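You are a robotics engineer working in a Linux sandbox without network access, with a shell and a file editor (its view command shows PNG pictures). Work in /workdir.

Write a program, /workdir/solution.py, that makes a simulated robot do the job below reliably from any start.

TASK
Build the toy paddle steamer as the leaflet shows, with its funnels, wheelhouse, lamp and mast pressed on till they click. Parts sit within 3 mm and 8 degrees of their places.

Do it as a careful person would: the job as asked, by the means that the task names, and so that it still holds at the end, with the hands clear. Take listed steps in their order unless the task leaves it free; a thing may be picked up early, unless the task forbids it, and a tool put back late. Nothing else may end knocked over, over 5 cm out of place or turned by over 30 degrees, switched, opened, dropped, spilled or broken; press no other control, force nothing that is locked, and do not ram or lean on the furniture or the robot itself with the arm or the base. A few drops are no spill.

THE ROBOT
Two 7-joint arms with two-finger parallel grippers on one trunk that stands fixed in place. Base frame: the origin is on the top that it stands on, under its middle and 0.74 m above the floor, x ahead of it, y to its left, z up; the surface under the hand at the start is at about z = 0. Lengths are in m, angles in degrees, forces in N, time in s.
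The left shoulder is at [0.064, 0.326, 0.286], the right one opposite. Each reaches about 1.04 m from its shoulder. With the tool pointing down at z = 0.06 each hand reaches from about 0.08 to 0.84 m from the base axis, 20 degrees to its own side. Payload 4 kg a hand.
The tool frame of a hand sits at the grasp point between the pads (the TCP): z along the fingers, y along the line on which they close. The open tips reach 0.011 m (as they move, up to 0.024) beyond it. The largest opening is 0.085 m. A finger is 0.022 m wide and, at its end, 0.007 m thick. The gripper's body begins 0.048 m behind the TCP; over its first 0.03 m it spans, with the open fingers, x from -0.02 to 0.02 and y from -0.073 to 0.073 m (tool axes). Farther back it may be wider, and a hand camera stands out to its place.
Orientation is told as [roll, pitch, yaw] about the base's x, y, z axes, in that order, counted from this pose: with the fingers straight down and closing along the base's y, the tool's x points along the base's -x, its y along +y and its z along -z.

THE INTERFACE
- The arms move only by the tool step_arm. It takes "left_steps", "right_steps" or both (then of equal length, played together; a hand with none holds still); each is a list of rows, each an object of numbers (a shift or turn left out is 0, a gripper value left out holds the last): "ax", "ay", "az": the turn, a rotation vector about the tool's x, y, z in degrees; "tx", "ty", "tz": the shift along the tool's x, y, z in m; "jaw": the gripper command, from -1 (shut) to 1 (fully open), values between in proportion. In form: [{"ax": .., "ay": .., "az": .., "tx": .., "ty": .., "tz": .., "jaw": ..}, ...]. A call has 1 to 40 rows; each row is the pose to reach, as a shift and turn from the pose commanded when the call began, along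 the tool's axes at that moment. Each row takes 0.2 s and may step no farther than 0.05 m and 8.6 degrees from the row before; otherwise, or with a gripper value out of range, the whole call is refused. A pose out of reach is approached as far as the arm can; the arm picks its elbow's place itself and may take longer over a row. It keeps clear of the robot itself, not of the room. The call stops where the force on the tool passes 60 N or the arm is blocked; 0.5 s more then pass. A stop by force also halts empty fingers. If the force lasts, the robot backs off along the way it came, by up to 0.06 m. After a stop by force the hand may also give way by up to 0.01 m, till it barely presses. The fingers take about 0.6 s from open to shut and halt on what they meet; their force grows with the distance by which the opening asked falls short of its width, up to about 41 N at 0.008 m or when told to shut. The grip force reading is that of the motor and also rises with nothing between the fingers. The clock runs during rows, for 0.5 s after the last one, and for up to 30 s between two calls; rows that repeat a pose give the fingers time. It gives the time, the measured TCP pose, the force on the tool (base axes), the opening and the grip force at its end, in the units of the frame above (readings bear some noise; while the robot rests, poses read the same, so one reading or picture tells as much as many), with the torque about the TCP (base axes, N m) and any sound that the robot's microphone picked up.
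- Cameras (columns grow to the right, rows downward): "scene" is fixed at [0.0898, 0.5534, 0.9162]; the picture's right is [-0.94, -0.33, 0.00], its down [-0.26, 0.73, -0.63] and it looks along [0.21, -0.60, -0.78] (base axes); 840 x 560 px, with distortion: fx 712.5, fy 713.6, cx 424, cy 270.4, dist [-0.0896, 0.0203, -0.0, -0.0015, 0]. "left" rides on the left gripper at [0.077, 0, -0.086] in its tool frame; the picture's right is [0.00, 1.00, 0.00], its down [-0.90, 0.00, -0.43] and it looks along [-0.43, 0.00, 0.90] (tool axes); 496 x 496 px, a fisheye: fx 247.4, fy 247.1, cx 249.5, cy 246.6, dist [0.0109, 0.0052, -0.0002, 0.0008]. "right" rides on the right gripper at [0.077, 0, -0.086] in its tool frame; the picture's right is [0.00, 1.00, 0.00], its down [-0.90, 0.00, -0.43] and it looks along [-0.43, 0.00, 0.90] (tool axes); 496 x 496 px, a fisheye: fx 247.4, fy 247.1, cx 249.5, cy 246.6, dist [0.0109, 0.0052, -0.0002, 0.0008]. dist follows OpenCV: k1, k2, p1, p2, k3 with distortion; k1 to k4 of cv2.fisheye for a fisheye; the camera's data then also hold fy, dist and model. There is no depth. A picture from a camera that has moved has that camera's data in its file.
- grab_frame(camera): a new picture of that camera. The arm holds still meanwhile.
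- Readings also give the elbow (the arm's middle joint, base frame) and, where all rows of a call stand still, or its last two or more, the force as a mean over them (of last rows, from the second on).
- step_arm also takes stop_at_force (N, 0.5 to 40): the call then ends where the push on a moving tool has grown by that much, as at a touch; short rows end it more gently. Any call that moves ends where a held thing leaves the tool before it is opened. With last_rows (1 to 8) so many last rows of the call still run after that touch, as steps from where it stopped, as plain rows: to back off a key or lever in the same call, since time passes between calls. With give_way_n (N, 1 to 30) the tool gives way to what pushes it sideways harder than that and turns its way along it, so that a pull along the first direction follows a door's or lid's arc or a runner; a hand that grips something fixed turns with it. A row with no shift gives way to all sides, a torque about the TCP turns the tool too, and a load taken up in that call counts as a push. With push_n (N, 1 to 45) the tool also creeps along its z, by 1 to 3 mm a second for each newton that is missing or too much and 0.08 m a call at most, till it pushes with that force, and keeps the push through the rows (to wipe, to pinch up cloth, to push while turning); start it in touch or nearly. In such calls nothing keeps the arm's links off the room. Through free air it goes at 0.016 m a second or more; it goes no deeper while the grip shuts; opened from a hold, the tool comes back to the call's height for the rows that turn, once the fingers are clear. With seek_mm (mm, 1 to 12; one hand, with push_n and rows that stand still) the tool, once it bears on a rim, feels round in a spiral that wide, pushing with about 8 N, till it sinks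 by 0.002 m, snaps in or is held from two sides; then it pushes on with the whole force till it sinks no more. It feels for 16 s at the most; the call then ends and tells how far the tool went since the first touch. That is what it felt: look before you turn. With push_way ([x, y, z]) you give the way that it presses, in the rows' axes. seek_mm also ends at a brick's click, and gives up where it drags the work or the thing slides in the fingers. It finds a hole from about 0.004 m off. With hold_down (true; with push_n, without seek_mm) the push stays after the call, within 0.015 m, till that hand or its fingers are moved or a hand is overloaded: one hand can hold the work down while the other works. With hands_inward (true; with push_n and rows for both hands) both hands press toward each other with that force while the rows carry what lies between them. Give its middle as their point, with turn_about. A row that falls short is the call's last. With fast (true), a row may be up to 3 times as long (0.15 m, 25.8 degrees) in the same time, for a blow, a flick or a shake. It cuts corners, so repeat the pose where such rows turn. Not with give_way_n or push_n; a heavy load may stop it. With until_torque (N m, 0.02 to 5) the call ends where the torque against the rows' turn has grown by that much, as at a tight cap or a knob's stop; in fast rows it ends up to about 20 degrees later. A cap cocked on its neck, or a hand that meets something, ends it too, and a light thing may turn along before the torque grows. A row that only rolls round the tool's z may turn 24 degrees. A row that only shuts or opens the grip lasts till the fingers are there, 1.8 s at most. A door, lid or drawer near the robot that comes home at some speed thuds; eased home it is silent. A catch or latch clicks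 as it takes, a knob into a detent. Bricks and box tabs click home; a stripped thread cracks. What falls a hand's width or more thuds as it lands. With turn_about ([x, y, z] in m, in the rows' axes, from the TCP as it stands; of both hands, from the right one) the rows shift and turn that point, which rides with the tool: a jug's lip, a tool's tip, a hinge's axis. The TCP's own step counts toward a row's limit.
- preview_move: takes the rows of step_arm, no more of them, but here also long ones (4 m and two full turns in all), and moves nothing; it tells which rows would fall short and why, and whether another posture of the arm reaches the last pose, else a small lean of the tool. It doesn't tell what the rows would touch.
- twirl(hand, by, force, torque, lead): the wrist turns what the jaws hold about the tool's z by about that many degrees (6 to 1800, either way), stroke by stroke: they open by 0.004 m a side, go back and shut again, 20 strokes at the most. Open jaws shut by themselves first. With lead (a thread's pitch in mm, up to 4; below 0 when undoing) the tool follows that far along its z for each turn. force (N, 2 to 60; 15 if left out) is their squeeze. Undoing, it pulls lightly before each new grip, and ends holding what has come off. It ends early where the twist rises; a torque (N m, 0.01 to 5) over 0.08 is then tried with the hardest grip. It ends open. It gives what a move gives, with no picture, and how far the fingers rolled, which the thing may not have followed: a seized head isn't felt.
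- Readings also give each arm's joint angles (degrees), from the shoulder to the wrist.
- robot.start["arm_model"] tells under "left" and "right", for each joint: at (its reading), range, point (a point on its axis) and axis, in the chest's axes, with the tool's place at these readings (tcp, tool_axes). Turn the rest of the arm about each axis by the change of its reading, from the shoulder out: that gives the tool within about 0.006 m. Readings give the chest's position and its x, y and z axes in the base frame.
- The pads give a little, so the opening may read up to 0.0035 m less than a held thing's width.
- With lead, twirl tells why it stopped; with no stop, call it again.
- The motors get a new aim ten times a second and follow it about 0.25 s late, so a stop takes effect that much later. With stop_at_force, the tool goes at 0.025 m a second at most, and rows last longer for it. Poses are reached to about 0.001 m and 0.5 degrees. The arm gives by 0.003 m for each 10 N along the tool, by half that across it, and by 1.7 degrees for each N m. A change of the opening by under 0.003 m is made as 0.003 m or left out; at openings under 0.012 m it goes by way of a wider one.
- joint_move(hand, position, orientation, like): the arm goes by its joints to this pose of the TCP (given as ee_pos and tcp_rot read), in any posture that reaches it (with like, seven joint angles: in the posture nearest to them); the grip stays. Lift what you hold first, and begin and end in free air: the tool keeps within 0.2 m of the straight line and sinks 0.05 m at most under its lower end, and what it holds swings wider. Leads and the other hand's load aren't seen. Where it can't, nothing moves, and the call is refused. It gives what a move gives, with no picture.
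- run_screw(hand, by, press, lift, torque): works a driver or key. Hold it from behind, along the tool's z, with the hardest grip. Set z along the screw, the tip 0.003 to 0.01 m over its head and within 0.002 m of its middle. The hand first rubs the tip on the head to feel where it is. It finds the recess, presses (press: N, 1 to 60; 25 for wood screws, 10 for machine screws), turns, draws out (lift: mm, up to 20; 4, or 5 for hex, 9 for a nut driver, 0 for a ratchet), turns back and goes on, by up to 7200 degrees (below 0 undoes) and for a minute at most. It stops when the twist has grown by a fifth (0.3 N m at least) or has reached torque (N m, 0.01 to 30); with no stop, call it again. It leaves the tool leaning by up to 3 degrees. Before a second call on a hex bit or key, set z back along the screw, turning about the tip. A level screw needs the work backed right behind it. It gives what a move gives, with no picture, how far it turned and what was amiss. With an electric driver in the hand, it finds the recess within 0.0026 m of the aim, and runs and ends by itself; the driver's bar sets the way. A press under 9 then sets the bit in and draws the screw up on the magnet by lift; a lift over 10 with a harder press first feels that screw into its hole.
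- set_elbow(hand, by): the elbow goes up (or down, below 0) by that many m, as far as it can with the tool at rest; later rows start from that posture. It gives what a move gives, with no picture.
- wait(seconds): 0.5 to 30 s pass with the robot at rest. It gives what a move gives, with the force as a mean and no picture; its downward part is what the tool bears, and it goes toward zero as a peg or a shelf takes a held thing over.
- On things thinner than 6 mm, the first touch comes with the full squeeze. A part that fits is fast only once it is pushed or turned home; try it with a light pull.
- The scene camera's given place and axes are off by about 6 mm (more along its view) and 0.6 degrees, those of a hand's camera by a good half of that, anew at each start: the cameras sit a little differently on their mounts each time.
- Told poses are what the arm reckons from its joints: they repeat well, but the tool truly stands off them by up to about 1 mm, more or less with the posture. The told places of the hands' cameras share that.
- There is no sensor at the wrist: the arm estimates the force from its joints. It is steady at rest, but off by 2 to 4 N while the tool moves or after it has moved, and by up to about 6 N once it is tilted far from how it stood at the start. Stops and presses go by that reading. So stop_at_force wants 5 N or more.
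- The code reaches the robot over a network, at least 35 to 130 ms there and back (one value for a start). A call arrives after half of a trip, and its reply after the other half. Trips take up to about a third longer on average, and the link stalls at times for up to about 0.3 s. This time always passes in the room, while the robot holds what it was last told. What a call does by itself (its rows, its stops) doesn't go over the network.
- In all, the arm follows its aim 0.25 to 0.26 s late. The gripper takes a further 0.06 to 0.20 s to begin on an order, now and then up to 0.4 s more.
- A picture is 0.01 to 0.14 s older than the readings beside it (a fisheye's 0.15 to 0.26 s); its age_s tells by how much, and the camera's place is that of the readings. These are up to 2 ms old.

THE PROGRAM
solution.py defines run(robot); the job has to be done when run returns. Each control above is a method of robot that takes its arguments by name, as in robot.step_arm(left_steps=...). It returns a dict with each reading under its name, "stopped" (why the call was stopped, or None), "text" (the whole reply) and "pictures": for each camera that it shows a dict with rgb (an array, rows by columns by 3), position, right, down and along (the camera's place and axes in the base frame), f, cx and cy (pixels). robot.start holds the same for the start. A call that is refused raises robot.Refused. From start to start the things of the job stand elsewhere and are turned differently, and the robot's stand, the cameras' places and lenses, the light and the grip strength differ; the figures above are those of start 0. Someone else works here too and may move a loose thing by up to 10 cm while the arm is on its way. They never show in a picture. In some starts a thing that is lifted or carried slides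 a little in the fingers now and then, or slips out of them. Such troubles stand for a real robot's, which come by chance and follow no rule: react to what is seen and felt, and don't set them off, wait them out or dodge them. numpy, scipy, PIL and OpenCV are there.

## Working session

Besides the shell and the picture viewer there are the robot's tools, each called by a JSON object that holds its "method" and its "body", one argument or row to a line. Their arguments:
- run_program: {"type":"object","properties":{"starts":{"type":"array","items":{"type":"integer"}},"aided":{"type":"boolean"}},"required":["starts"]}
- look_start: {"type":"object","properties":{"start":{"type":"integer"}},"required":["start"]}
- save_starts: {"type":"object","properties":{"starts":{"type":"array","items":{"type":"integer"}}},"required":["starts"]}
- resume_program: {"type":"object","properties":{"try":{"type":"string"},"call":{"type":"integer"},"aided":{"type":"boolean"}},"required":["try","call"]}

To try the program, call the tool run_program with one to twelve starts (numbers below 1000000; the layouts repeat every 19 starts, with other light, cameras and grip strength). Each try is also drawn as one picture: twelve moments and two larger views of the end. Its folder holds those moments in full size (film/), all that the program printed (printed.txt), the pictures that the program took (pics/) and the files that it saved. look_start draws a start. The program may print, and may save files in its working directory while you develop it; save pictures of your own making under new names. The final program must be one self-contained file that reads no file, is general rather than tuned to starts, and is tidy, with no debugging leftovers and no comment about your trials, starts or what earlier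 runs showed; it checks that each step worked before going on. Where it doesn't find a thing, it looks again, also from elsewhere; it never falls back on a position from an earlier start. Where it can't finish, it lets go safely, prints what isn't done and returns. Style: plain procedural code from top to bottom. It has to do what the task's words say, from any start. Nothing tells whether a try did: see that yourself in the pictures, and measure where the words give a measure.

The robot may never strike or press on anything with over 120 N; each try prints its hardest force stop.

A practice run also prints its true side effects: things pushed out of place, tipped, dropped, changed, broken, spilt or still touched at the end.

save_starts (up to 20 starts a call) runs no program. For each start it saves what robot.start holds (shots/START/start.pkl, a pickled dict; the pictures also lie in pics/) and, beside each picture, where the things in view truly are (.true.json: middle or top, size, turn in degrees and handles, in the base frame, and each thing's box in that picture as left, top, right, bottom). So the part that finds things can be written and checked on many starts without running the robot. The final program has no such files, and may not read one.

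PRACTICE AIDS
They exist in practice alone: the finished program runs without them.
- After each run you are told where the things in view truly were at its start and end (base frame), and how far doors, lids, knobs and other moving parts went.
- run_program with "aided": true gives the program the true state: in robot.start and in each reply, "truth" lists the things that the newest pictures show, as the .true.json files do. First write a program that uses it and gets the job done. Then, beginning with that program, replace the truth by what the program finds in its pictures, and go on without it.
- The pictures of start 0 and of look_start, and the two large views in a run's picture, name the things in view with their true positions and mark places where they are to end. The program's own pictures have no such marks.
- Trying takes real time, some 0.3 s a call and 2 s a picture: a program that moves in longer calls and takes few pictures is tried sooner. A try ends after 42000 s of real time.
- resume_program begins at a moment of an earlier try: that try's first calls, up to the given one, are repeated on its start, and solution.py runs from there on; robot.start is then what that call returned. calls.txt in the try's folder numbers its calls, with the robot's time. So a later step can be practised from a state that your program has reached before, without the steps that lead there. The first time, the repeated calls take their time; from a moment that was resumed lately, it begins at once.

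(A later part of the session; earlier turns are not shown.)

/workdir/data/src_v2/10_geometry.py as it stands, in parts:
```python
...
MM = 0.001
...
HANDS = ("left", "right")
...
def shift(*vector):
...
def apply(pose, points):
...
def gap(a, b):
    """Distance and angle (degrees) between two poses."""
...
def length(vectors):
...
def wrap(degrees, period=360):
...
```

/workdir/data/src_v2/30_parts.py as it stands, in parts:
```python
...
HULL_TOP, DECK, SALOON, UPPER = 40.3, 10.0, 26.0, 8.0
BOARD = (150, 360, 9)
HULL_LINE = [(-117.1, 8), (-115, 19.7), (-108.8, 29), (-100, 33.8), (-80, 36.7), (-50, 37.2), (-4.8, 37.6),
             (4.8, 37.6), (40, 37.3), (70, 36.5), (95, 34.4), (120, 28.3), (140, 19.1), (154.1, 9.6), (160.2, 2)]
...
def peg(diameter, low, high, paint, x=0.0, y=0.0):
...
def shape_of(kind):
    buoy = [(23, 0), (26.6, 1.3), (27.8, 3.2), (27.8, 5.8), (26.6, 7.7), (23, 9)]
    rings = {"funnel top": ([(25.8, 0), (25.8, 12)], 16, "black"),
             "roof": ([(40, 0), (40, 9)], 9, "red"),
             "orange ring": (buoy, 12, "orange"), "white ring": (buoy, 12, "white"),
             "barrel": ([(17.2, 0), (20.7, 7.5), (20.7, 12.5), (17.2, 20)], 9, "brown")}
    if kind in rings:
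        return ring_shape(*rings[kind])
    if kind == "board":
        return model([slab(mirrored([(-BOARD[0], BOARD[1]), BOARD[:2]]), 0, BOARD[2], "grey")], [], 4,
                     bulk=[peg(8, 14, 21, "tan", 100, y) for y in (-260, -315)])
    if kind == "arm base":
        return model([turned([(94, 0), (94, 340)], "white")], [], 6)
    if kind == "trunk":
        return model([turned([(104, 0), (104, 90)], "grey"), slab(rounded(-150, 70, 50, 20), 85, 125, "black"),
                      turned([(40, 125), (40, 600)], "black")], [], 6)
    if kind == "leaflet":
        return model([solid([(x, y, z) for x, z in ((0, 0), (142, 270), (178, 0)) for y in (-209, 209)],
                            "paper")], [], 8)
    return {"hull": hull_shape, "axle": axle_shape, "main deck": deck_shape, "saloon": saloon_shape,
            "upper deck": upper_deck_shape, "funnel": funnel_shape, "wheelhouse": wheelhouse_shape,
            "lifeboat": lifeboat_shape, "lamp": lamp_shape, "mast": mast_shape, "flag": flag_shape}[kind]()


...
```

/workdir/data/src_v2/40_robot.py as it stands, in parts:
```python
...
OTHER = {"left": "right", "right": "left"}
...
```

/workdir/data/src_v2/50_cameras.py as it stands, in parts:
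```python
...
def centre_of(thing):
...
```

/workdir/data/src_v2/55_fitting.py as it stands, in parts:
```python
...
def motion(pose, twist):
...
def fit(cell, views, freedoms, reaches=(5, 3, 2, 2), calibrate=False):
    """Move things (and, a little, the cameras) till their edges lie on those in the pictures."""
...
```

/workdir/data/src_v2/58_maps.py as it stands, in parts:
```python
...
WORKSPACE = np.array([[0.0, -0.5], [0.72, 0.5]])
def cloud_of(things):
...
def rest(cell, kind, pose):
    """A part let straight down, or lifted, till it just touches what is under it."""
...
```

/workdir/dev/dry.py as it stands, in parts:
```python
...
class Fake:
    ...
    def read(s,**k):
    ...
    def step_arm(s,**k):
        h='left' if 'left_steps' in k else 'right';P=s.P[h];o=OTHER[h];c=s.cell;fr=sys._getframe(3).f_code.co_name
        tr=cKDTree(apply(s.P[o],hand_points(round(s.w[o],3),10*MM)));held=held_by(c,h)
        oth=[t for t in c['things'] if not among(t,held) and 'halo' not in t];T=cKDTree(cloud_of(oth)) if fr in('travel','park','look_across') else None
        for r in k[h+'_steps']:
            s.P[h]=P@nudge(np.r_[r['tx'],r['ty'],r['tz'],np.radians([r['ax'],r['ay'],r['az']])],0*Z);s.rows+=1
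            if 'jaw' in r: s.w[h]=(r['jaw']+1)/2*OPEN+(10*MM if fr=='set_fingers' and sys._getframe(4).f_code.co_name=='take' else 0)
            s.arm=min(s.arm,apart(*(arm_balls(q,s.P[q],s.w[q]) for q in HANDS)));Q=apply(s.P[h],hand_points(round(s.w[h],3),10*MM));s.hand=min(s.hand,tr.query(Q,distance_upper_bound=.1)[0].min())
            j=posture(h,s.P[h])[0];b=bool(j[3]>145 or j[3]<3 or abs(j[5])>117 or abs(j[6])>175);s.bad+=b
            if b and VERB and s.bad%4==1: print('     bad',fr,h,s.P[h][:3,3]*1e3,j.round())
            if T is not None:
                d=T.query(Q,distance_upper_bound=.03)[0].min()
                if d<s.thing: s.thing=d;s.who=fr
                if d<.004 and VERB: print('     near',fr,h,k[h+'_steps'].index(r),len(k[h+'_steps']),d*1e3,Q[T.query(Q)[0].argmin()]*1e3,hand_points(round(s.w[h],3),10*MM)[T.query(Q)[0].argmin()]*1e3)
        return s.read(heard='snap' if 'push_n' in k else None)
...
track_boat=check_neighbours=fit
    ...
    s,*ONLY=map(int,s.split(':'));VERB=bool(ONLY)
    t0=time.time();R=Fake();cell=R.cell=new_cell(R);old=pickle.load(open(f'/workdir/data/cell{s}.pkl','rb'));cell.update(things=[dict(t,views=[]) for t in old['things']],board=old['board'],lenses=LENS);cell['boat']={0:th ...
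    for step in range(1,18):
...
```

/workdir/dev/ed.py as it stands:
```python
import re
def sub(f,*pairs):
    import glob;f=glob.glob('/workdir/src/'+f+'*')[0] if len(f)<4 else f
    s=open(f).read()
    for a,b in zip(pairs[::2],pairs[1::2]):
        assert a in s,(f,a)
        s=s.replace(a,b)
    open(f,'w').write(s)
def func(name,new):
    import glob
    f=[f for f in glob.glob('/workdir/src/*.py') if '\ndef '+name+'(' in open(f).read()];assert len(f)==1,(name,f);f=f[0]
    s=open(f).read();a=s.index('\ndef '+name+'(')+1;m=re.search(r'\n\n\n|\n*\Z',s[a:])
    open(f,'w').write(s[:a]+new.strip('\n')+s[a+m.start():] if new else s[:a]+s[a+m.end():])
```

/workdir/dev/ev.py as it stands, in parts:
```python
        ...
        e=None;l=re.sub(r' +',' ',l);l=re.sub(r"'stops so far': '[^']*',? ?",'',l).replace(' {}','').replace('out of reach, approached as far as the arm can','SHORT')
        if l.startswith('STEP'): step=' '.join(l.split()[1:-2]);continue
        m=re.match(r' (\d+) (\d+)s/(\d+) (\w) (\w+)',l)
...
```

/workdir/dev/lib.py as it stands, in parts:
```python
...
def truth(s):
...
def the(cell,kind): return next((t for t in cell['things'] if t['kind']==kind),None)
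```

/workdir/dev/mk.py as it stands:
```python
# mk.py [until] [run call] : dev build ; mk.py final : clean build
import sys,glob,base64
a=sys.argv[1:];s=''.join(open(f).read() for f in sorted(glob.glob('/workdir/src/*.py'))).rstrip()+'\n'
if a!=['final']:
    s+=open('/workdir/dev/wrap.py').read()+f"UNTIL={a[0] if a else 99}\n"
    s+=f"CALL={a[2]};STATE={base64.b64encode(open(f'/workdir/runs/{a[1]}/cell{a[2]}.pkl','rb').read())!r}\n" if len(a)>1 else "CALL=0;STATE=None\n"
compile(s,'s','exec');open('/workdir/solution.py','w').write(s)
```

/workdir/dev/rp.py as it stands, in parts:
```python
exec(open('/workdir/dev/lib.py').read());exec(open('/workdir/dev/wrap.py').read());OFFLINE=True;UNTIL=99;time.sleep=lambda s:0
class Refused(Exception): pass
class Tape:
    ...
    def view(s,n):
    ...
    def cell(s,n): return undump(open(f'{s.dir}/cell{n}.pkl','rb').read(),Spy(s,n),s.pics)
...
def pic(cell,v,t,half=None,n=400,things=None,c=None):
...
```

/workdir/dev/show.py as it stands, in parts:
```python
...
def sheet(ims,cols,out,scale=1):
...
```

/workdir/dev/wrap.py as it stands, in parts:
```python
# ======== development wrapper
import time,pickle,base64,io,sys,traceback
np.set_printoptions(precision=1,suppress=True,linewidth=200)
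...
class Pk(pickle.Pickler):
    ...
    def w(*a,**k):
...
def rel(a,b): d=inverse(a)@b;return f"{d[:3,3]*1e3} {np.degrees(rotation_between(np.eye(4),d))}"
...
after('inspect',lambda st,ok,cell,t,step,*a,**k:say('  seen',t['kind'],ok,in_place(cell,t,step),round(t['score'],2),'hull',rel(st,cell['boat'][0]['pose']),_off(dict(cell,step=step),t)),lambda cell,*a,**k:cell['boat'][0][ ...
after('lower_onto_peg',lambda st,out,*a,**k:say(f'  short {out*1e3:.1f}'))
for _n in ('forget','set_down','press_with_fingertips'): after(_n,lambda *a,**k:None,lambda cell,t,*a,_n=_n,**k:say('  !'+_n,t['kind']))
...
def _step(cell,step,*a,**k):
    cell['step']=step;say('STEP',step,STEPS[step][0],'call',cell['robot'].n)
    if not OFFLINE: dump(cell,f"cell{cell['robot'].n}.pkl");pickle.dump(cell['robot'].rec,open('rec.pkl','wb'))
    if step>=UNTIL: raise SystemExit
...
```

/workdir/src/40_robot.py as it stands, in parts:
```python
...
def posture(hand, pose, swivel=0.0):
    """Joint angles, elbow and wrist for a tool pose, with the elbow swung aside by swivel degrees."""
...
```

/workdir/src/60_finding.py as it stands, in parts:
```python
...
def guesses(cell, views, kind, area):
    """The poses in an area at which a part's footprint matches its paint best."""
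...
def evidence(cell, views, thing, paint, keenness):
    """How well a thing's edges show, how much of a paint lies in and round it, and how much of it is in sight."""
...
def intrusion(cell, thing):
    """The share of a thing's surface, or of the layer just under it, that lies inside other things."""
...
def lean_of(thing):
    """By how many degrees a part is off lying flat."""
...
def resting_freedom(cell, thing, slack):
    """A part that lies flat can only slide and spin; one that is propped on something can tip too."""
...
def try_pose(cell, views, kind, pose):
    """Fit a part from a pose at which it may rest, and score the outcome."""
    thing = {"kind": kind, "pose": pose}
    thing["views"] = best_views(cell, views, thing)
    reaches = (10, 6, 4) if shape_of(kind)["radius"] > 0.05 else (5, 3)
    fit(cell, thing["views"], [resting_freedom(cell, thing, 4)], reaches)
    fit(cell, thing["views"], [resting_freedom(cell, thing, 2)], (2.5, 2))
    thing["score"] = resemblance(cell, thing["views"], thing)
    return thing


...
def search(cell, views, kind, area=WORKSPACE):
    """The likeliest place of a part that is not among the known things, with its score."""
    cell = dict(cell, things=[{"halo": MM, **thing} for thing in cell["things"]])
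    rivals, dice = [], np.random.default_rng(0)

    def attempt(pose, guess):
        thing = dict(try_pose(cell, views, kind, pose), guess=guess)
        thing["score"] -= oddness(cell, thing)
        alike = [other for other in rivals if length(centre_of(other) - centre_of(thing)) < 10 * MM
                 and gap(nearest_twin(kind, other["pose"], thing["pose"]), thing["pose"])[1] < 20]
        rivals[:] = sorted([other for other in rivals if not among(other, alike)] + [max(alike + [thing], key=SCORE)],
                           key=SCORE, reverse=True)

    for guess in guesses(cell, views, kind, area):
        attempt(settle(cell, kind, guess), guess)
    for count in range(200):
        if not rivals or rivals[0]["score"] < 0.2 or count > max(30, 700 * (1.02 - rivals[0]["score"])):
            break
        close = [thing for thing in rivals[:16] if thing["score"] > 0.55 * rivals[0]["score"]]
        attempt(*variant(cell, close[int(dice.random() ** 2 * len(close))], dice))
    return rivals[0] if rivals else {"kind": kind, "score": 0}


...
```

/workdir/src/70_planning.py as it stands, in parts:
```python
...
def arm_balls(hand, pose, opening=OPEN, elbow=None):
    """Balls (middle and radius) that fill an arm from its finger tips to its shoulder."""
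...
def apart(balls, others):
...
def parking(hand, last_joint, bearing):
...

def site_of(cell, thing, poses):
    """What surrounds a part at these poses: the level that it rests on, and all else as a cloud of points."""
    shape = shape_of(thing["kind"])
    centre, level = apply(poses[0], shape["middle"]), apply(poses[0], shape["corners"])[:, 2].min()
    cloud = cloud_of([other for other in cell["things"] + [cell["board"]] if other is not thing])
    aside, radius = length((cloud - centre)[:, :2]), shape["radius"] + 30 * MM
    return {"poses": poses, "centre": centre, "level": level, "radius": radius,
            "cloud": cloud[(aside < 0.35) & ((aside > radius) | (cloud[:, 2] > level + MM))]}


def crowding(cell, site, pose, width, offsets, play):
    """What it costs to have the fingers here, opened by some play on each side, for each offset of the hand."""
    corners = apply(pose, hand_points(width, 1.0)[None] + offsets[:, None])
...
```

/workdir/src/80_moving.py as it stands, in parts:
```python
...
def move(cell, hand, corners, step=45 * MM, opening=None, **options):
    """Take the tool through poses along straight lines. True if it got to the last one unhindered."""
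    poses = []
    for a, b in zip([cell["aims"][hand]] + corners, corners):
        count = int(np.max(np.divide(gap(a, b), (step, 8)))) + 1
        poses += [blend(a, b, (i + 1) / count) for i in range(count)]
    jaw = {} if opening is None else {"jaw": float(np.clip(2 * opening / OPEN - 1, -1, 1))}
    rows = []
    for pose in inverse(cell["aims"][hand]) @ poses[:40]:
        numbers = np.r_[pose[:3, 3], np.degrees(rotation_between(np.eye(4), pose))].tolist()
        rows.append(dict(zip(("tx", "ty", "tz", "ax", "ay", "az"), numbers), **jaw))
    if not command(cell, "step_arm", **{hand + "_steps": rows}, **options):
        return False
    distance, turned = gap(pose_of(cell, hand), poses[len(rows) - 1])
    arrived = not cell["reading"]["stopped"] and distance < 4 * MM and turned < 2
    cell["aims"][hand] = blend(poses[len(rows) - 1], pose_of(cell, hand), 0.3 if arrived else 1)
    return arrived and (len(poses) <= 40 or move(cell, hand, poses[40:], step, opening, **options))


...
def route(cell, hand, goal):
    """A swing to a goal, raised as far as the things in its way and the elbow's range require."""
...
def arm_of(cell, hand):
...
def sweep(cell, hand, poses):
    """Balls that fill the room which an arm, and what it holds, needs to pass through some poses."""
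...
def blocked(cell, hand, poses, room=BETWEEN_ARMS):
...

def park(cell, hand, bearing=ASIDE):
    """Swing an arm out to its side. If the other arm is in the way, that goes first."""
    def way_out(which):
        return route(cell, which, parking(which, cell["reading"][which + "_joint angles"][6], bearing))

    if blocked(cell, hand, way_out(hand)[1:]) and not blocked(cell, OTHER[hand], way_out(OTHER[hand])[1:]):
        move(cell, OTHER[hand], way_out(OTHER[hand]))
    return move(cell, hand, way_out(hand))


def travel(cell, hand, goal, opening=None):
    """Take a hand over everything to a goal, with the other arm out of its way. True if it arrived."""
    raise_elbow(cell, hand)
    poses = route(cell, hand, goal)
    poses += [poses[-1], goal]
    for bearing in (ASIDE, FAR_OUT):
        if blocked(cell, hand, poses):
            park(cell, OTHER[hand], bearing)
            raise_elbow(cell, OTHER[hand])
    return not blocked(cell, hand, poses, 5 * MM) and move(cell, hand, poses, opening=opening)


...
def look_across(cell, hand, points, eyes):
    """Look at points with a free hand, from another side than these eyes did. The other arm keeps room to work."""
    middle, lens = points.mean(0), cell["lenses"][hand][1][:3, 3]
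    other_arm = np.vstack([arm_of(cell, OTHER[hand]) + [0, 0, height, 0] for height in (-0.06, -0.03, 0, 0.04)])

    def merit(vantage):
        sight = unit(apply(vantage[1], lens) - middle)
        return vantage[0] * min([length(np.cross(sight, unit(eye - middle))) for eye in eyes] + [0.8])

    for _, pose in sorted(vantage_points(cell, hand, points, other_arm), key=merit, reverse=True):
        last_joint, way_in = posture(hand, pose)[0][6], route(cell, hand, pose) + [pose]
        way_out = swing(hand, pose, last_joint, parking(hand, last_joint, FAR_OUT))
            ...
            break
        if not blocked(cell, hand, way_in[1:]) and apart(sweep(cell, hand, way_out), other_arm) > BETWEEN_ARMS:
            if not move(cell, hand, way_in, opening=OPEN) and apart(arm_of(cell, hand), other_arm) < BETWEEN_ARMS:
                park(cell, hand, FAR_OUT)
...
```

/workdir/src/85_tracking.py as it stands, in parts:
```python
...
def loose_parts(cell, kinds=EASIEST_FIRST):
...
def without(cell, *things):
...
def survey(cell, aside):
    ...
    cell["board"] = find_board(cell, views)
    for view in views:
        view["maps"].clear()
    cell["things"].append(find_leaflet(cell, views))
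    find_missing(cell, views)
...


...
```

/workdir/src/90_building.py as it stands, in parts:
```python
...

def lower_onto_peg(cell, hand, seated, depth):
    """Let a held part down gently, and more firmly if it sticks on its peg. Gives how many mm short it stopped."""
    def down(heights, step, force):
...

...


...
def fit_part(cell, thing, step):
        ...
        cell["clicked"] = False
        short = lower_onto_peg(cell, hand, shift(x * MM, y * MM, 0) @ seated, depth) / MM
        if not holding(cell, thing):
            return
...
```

```bash
cd /workdir && ls -la data/cell*.pkl | awk '{print $8,$9}' | tr '\n' ' '; OMP_NUM_THREADS=1 python - <<'E'
exec(open('/workdir/dev/rp.py').read())
print([t for t in truth(5) if 'ring' in t['kind']])
c=pickle.load(open(f'/workdir/data/cell5.pkl','rb'));print(the(c,'orange ring')['pose'],the(c,'orange ring')['score'],centre_of(the(c,'orange ring'))*1e3)
import re
for s in range(96,108):
    T=Tape(f'016_start{s}',0);T.pics={};n=min(int(re.findall(r'cell(\d+)',f)[0]) for f in glob.glob(T.dir+'/cell*.pkl'));c=T.cell(n)
    print(s,[(t['kind'],round((t['pose']-rest(c,t['kind'],t['pose']))[2,3]*1e3,1).item()) for t in loose_parts(c) if abs((t['pose']-rest(c,t['kind'],t['pose']))[2,3])>.0008],len(loose_parts(c)))
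E
```

```text
04:44 data/cell0.pkl 04:11 data/cell1.pkl 04:10 data/cell10.pkl 04:49 data/cell11.pkl 04:48 data/cell12.pkl 04:13 data/cell13.pkl 04:14 data/cell14.pkl 04:15 data/cell15.pkl 04:42 data/cell16.pkl 04:16 data/cell17.pkl 04:48 data/cell18.pkl 04:42 data/cell2.pkl 04:13 data/cell3.pkl 04:47 data/cell4.pkl 04:40 data/cell5.pkl 04:40 data/cell6.pkl 04:43 data/cell7.pkl 04:45 data/cell8.pkl 04:46 data/cell9.pkl [{'name': 'lifebuoy ring', 'centre': [0.197, 0.08, 0.014], 'size': [0.028, 0.026, 0.009], 'yaw': 60.0, 'tilt': 0, 'foot_top_z': [0.009, 0.018], 'box': [321, 69, 342, 89], 'kind': 'orange ring'}, {'name': 'lifebuoy ring', 'centre': [0.382, -0.192, 0.014], 'size': [0.028, 0.026, 0.009], 'yaw': -11.0, 'tilt': 0, 'foot_top_z': [0.009, 0.018], 'box': [154, 183, 171, 200], 'kind': 'white ring'}]
[[-0.2 -1.   0.   0.2]
 [-1.   0.2  0.   0.1]
 [-0.   0.  -1.   0. ]
 [ 0.   0.   0.   1. ]] 0.9984699214387759 [196.6  80.6  11.3]
96 [('upper deck', -2.2), ('flag', -1.4)] 17
97 [('roof', -1.1)] 16
98 [] 17
99 [] 17
100 [('axle', 1.8), ('wheelhouse', -1.5), ('funnel top', -1.0)] 16
101 [('axle', 0.8)] 16
102 [('axle', 1.0), ('roof', -1.0)] 17
103 [('funnel top', -0.8)] 17
104 [('upper deck', 1.2), ('axle', 1.5)] 17
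105 [('roof', -0.8), ('funnel top', -1.8), ('funnel top', -2.4)] 16
106 [('axle', 2.0)] 16
107 [('axle', 1.1), ('wheelhouse', -0.8), ('roof', -1.6), ('funnel top', -1.0)] 16
```

```bash
cd /workdir && for s in $(seq 96 107); do echo -n "$s "; grep -m1 found runs/016_start$s/printed.txt | sed 's/  */ /g' | grep -o 'found [0-9]*s\|barrel.*' | tr '\n' ' '; echo; done
```

```text
96 found 107s barrel 0.94 [ 580 -298 10] 0; funnel top 0.85 [ 141 -243 6] 0; funnel top 0.72 [349 346 13] 34; mast 0.78 [ 456 -280 50] 0 
97 found 97s barrel 1.21 [ 497 -261 10] 0; funnel top 0.95 [562 345 6] 0; funnel top 0.72 [ 309 -385 14] 47 
98 found 97s barrel 1.18 [ 489 -368 19] 180; funnel top 0.92 [ 240 -245 15] 0; funnel top 0.75 [362 329 15] 0; mast 0.79 [ 455 -280 50] 0 
99 found 72s barrel 1.07 [ 546 -364 10] 0; funnel top 1.03 [385 197 15] 0; funnel top 0.83 [ 503 -289 16] 177; mast 0.81 [ 455 -279 50] 0 
100 found 92s barrel 1.19 [ 380 -351 19] 0; funnel top 0.98 [ 518 -265 6] 0; funnel top 0.77 [433 346 12] 31 
101 found 81s barrel 1.14 [ 449 -274 19] 0; funnel top 0.96 [ 271 -375 15] 0; funnel top 0.94 [ 60 239 6] 0 
102 found 104s barrel 1.06 [ 430 -378 20] 177; funnel top 0.92 [320 285 15] 0; funnel top 0.78 [ 639 -314 6] 0; mast 0.75 [ 454 -280 50] 0 
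103 found 90s barrel 1.18 [ 454 -297 20] 2; funnel top 0.92 [524 256 6] 0; funnel top 0.80 [ 377 -386 12] 38; mast 0.76 [ 405 -280 50] 0 
104 found 74s barrel 1.31 [ 173 -120 19] 0; funnel top 0.98 [ 446 -330 15] 0; funnel top 0.95 [520 245 6] 0; mast 0.78 [ 404 -280 50] 0 
105 found 64s barrel 1.01 [ 568 -255 10] 0; funnel top 1.01 [167 -85 14] 1; funnel top 0.99 [168 -84 14] 172 
106 found 73s barrel 1.21 [ 281 -392 10] 1; funnel top 0.81 [ 149 -362 12] 36; funnel top 0.80 [341 354 7] 178 
107 found 87s barrel 1.12 [ 270 -325 19] 0; funnel top 0.86 [333 240 15] 0; funnel top 0.74 [ 461 -364 12] 37 
```

```bash
cd /workdir && cat >> dev/rp.py <<'E'
import re
def first(run):
    T=Tape(run,0);n=min(int(re.findall(r'cell(\d+)',f)[0]) for f in glob.glob(T.dir+'/cell*.pkl'));p,T.pics=T.pics,{};c=T.cell(n);T.pics=p
    return T,c,[T.view(k) for k in sorted(p) if k<=n][-12:]
E
python - <<'E'
exec(open('dev/ed.py').read())
sub('60','''    fit(cell, thing["views"], [resting_freedom(cell, thing, 2)], (2.5, 2))
''','''    resting = rest(cell, kind, thing["pose"])
    if lean_of(thing) < 4 and gap(resting, thing["pose"])[0] < 4 * MM:
        thing["pose"] = resting
    fit(cell, thing["views"], [resting_freedom(cell, thing, 2)], (2.5, 2))
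''')
E
cat > /tmp/a.py <<'E'
exec(open('/workdir/dev/rp.py').read())
ims=[]
for s in (97,100,105,104):
    T,c,V=first(f'016_start{s}');c=without(c,*loose_parts(c,['mast']));m={'kind':'mast','pose':c['board']['pose']@shift(.1,-.26,.009)}
    t=search(c,V,'mast');q=try_pose(c,V,'mast',m['pose']);print(s,round(t['score'],2),'pose' in t and centre_of(t)*1e3,'at peg',round(q['score'],2),centre_of(q)*1e3,np.round(evidence(c,q['views'],q,'white',1),2)*10,intrusion(c,q),[np.round(g[:2,3]*1e3) for g in guesses(c,V,'mast',WORKSPACE)][:6])
    ims+=[pic(c,v,m,.07,250) for v in V[6:]]
sheet(ims,6,'pics/a.png')
E
OMP_NUM_THREADS=1 python /tmp/a.py 2>&1 | tail -20
```

```text
97 0.34 [ 486.8 -154.6   41. ] at peg 0.72 [ 404.  -280.6   50. ] [6.6 5.2 0.2 9. ] 0.0 [array([ 480., -197.]), array([480., -40.]), array([488., 163.]), array([ 480., -150.]), array([480.,  -7.]), array([ 479., -152.])]
100 0.37 [487.7 113.6  41. ] at peg 0.75 [ 404.9 -280.5   50. ] [6.9 5.8 0.4 9. ] 0.0 [array([150., 255.]), array([ 480., -180.]), array([480., -22.]), array([ 480., -112.]), array([480., 108.]), array([ 479., -134.])]
105 0.19 [480.  113.3  41. ] at peg 0.67 [ 404.6 -280.5   50. ] [6.1 5.2 0.3 9. ] 0.0 [array([ 488., -185.]), array([ 540., -212.]), array([480., 115.]), array([488., -15.]), array([218., -52.]), array([ 484., -132.])]
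104 0.78 [ 404.2 -280.4   50. ] at peg 0.77 [ 404.3 -280.4   50. ] [7.3 6.2 1.1 9. ] 0.0 [array([ 532., -220.]), array([ 480., -180.]), array([480., -40.]), array([105., 293.]), array([235., -15.]), array([ 479., -134.])]
```

View /workdir/pics/a.png

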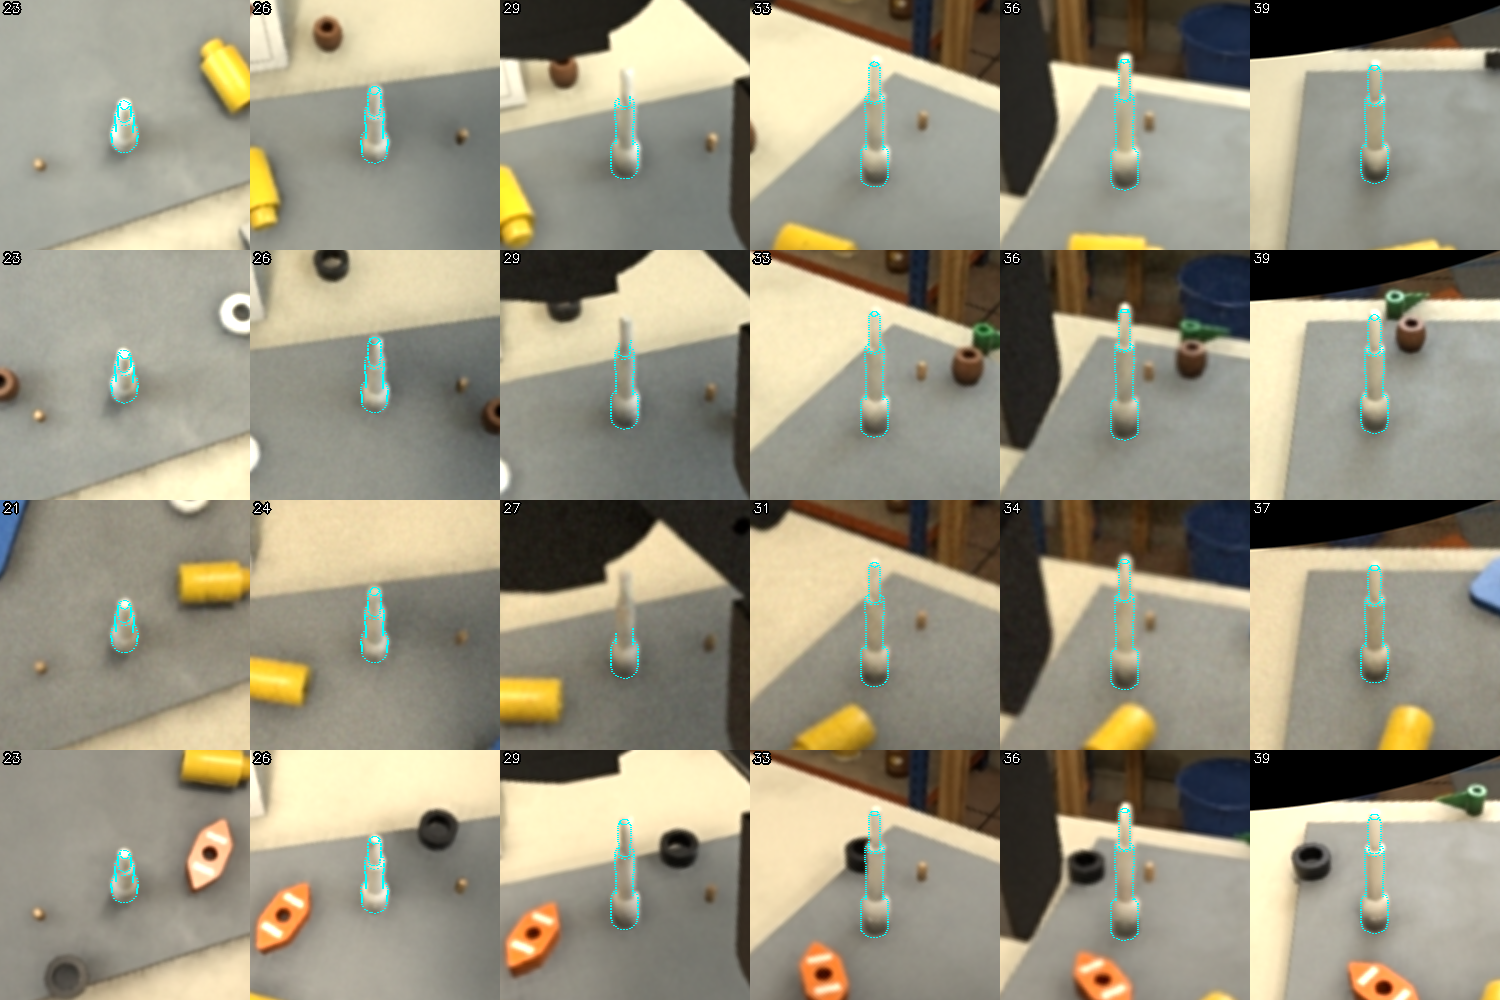

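```bash
cd /workdir && python - <<'E'
exec(open('dev/ed.py').read())
sub('30','BOARD = (150, 360, 9)\n','BOARD, BOARD_PEGS = (150, 360, 9), ((100, -260), (100, -315))\n','peg(8, 14, 21, "tan", 100, y) for y in (-260, -315)','peg(8, 14, 21, "tan", x, y) for x, y in BOARD_PEGS')
sub('60','''    for guess in guesses(cell, views, kind, area):
''','''    on_pegs = [cell["board"]["pose"] @ shift(x * MM, y * MM, 0) for x, y in BOARD_PEGS if kind == "mast"]
    for guess in guesses(cell, views, kind, area) + on_pegs:
''')
sub('85','''    for view in views:
        view["maps"].clear()
    cell["things"].append(find_leaflet''','''    for view in views:
        view["maps"].clear()
    cell["things"].append(find_leaflet''')
sub('90','seated, depth) / MM\n','seated, depth)\n')
sub('dev/wrap.py',"short {out*1e3:.1f}","short {out:.1f}","'call',cell['robot'].n)","'call',cell['robot'].n,'MB',resource.getrusage(0).ru_maxrss//1024)","import time,","import resource,time,")
sub('dev/ev.py','l.split()[1:-2]',"l.split(' call')[0].split()[1:]")
sub('dev/dry.py',"dict(t,views=[]) for","dict(t,views=[],pose=rest(old,t['kind'],t['pose']) if 'halo' not in t and lean_of(t)<4 else t['pose']) for")
E
export OMP_NUM_THREADS=1; (python dev/dry.py 5 7 8 9 11 12 0 > /tmp/d1 2>&1 &  python dev/dry.py 13 14 15 16 17 18 4 > /tmp/d2 2>&1; wait) 
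```

```text
Still running in the background as job /tmp/bash_jobs.1000/7345eb076697 (pid 5618).
```

```bash
cd /workdir; cat /tmp/d1 /tmp/d2 | grep -v 'thing[5-9]travel bad0' | sed -E 's/([a-z]{4}:[lr])[0-9.]+\([0-9,]+\) \1/\1/' | cut -c1-200
```

```text
== 5
  1  salo:l1.4(15,15)->[300. 280.] salo:l0.9(15,15)->[300. 280.] axle:l1.1(18,0) obs(0.52,30cm,56) arm41 hand48 thing12travel bad0
  9  whee:l2.0(38,45)->[315. 241.] whee:l1.5(38,45)->[315. 241.] whee:r3.9(15,75) obs(0.43,18cm,124) arm51 hand69 thing12travel bad0
  12  lamp:l1.2(11,15)->[363. 267.] lamp:l0.7(11,15)->[363. 267.] lamp:r5.5(22,68) obs(0.54,18cm,128) arm56 hand72 thing11travel bad0
  rows 2097 t 143 MB 150
== 7
  rows 1776 t 120 MB 154
== 8
  9  whee:l4.7(53,38) obs(0.47,32cm,74) arm44 hand55 thing16travel bad0
  12  lamp:l2.3(17,8)->[359. 264.] lamp:l1.8(17,8)->[359. 264.] lamp:r5.5(22,68) obs(0.49,16cm,132) arm32 hand47 thing11travel bad0
  rows 1833 t 140 MB 154
== 9
  rows 1806 t 143 MB 154
== 11
  2  main:r1.8(1,0) obs(0.57,24cm,64) arm-19 hand2 thing12park bad0
  15  barr:r1.6(29,30) obs(0.38,22cm,94) arm35 hand49 thing4travel bad0
  rows 1773 t 158 MB 154
== 12
  6  funn:r5.2(60,30) obs(0.51,17cm,109) arm64 hand71 thing16park bad6
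  rows 1731 t 127 MB 154
== 0
  rows 1802 t 109 MB 154
== 13
  1  salo:l1.5(8,8)->[369. 189.] salo:l1.0(8,8)->[369. 189.] axle:l1.0(4,0) obs(0.56,20cm,48) arm67 hand85 thing12travel bad0
  12  lamp:l2.5(30,30)->[357. 199.] lamp:l2.0(30,30)->[357. 199.] lamp:r3.8(15,75) obs(0.47,18cm,136) arm39 hand50 thing12travel bad0
  rows 2083 t 127 MB 150
== 14
  9  whee:l4.1(67,23) obs(0.26,30cm,51) arm33 hand54 thing1000 bad9
  rows 1765 t 132 MB 154
== 15
  rows 1973 t 130 MB 155
== 16
  9  whee:l4.9(53,38) obs(0.49,24cm,77) arm30 hand57 thing16travel bad14
  12  lamp:l5.1(23,67)->[355. 278.] lamp:l4.6(23,67)->[355. 278.] lamp:l1.3(8,7) obs(0.47,22cm,112) arm32 hand41 thing10travel bad6
  15  barr:r1.6(38,38) obs(0.31,18cm,95) arm41 hand54 thing3travel bad0
  rows 2038 t 158 MB 155
== 17
  1  salo:l1.5(8,8)->[358. 300.] salo:l1.0(8,8)->[358. 300.] axle:l1.0(27,0) obs(0.59,23cm,69) arm57 hand69 thing12travel bad0
  12  lamp:l1.8(15,15)->[360. 265.] lamp:l1.2(22,23)->[359. 268.] lamp:r5.5(22,68) obs(0.51,16cm,132) arm32 hand48 thing11travel bad0
  rows 1986 t 145 MB 155
== 18
  12  lamp:l1.1(15,15)->[359. 265.] lamp:l0.6(15,15)->[359. 265.] lamp:r5.5(22,68) obs(0.54,16cm,132) arm32 hand48 thing11travel bad0
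  rows 1938 t 156 MB 155
== 4
  12  lamp:l1.8(15,15)->[371. 261.] lamp:l1.3(15,15)->[371. 261.] lamp:r5.3(22,68) obs(0.56,15cm,139) arm46 hand57 thing11travel bad0
  rows 1710 t 122 MB 155
```

```bash
cd /workdir && python - <<'E'
exec(open('dev/ed.py').read())
func('blocked','''
def room_along(cell, hand, poses):
    return apart(sweep(cell, hand, poses), arm_of(cell, OTHER[hand]))
''')
func('park','''
def park(cell, hand, bearing=ASIDE):
    """Swing an arm out to its side. If the arms are entangled, that one goes first which has more room to."""
    def way_out(which, to):
        return route(cell, which, parking(which, cell["reading"][which + "_joint angles"][6], to))

    if room_along(cell, hand, way_out(hand, bearing)) < BETWEEN_ARMS:
        first = max(HANDS, key=lambda which: room_along(cell, which, way_out(which, FAR_OUT)[1:]))
        arrived = move(cell, first, way_out(first, FAR_OUT))
        if first == hand:
            return arrived
    return move(cell, hand, way_out(hand, bearing))
''')
sub('80','if blocked(cell, hand, poses):','if room_along(cell, hand, poses) < BETWEEN_ARMS:','not blocked(cell, hand, poses, 5 * MM) and','room_along(cell, hand, poses) > 5 * MM and',
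'if not blocked(cell, hand, way_in[1:]) and apart(sweep(cell, hand, way_out), other_arm) > BETWEEN_ARMS:','if min(room_along(cell, hand, way_in), apart(sweep(cell, hand, way_out), other_arm)) > BETWEEN_ARMS:')
sub('dev/dry.py',"            j=posture(h,s.P[h])[0]","            if VERB and apart(*(arm_balls(q,s.P[q],s.w[q]) for q in HANDS))<.01: print('     arms',fr,h,k[h+'_steps'].index(r),s.P[h][:3,3]*1e3,s.P[o][:3,3]*1e3,s.arm)\n            j=posture(h,s.P[h])[0]")
E
export OMP_NUM_THREADS=1; (python dev/dry.py 11:1:2:15 > /tmp/d1 2>&1 &  python dev/dry.py 16:9:15 14:9 12:6 > /tmp/d2 2>&1; wait); cat /tmp/d1 /tmp/d2
```

```text
== 11
  1  axle:l1.7(39,0) axle:l1.2(39,0) obs(0.52,20cm,66) arm51 hand62 thing12travel bad0
  2  main:r2.3(1,0) main:r1.8(1,0) obs(0.57,24cm,64) arm13 hand40 thing12park bad0
     near travel right 0 40 1.1836829677691036 [288.63 -61.9  129.07] [-11.   -16.    23.53]
  15  barr:r2.1(29,30) barr:r1.6(29,30) obs(0.35,18cm,89) arm42 hand54 thing1travel bad0
  rows 380 t 20 MB 133
== 16
     bad travel left [453.69 254.69 183.16] [  7.  59.   0.  56.  -5. 117.  -6.]
     bad travel left [452.13 211.5  259.53] [ 15.  54.   0.  50.  -3. 126. -25.]
     bad travel left [442.55 153.28 245.85] [ 25.  54.   0.  50.  -0. 122. -50.]
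  9  whee:l5.4(53,38) whee:l4.9(53,38) obs(0.49,24cm,77) arm30 hand69 thing16travel bad11
     near travel right 23 24 3.0991275001136276 [317.87 -83.61  93.41] [-11.   -17.5   24.32]
  15  barr:r2.1(38,38) barr:r1.6(38,38) obs(0.31,18cm,95) arm26 hand73 thing3travel bad0
  rows 276 t 10 MB 128
== 14
     bad move left [412.43 317.64 295.32] [ 50.   5.   0. 136.  68.  66. 178.]
     bad move left [410.92 290.99 125.53] [ 60.  52.   0. 145.  92.  67. 161.]
     bad travel left [423.19 249.3  261.98] [  58.   14.    0.  135.   72.   63. -179.]
  9  whee:l4.6(67,23) whee:l4.1(67,23) obs(0.49,24cm,29) arm63 hand73 thing25look_across bad9
  rows 192 t 3 MB 130
== 12
     bad move right [ 285.49 -185.88  255.4 ] [ 90.  11.  -0. 136.  50.  73. 178.]
     bad travel right [ 282.02 -189.65  270.35] [  93.    8.   -0.  136.   50.   76. -176.]
  6  funn:r5.7(60,30) funn:r5.2(60,30) obs(0.51,17cm,109) arm77 hand91 thing1000 bad6
  rows 182 t 17 MB 130
```

```bash
cd /workdir && python - <<'E'
exec(open('dev/ed.py').read())
func('site_of','''
def site_of(cell, thing, poses):
    """What surrounds a part at these poses: its level, and all else as a cloud of points, overhangs walled in."""
    shape, others = shape_of(thing["kind"]), [other for other in cell["things"] if other is not thing]
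    centre, level = apply(poses[0], shape["middle"]), apply(poses[0], shape["corners"])[:, 2].min()
    walls = [apply(shift(-drop * MM * Z) @ other["pose"], shape_of("upper deck")["points"])
             for other in others if other["kind"] == "upper deck" for drop in (12, 24)]
    cloud = np.vstack([cloud_of(others + [cell["board"]])] + walls)
    aside, radius = length((cloud - centre)[:, :2]), shape["radius"] + 30 * MM
    return {"poses": poses, "centre": centre, "level": level, "radius": radius,
            "cloud": cloud[(aside < 0.35) & ((aside > radius) | (cloud[:, 2] > level + MM))]}
''')
sub('80','''    return arrived and (len(poses) <= 40 or move(cell, hand, poses[40:], step, opening, **options))''',
'''    if len(poses) > 40 and not cell["reading"]["stopped"] and distance < 30 * MM:
        return move(cell, hand, poses[40:], step, opening, **options)
    return arrived''')
E
export OMP_NUM_THREADS=1; (python dev/dry.py 11:13:14:15 > /tmp/d1 2>&1 &  python dev/dry.py 16:13:14:15 > /tmp/d2 2>&1; wait); cat /tmp/d1 /tmp/d2; cat > /tmp/a.py <<'E'
exec(open('/workdir/dev/rp.py').read())
T=Tape('016_start97',0);cell=T.cell(248);P=cell['boat'][0]['pose'];t0=time.time()
track_boat(cell,[T.view(269),T.view(271)]);print(rel(P,cell['boat'][0]['pose']),time.time()-t0)
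for d in (shift(.05,.06,0)@motion(P,np.r_[0,0,0,0,0,.3]),):
    cell=T.cell(248)
    for t in cell['boat'].values(): t['pose']=d@t['pose']
    track_boat(cell,[T.view(260),T.view(263)]);print(rel(P,cell['boat'][0]['pose']),time.time()-t0)
E
python /tmp/a.py; python dev/mk.py
```

```text
== 11
  13  oran:l2.6(7,8) oran:l2.1(7,8) obs(0.30,27cm,47) arm68 hand79 thing14travel bad0
  14  whit:r2.8(8,8) whit:r2.3(8,8) obs(0.55,16cm,103) arm58 hand70 thing13travel bad0
  15  barr:r2.6(14,15) barr:r2.2(22,23) obs(0.38,18cm,84) arm43 hand54 thing8travel bad0
  rows 278 t 53 MB 124
== 16
  13  oran:l2.4(8,8) oran:l1.9(8,8) obs(0.34,27cm,47) arm68 hand80 thing14travel bad0
  14  whit:r2.8(16,15) whit:r2.3(16,15) obs(0.54,18cm,115) arm37 hand53 thing13travel bad0
  15  barr:r2.4(38,38) barr:r1.9(38,38) obs(0.31,18cm,95) arm41 hand54 thing5travel bad0
  rows 333 t 33 MB 124
[13.3 -2.   0. ] [ 0.  -0.   1.7] 4.8892035484313965
[ 0.2 -0.3 -0. ] [ 0.  -0.  -0.5] 11.68468689918518
```

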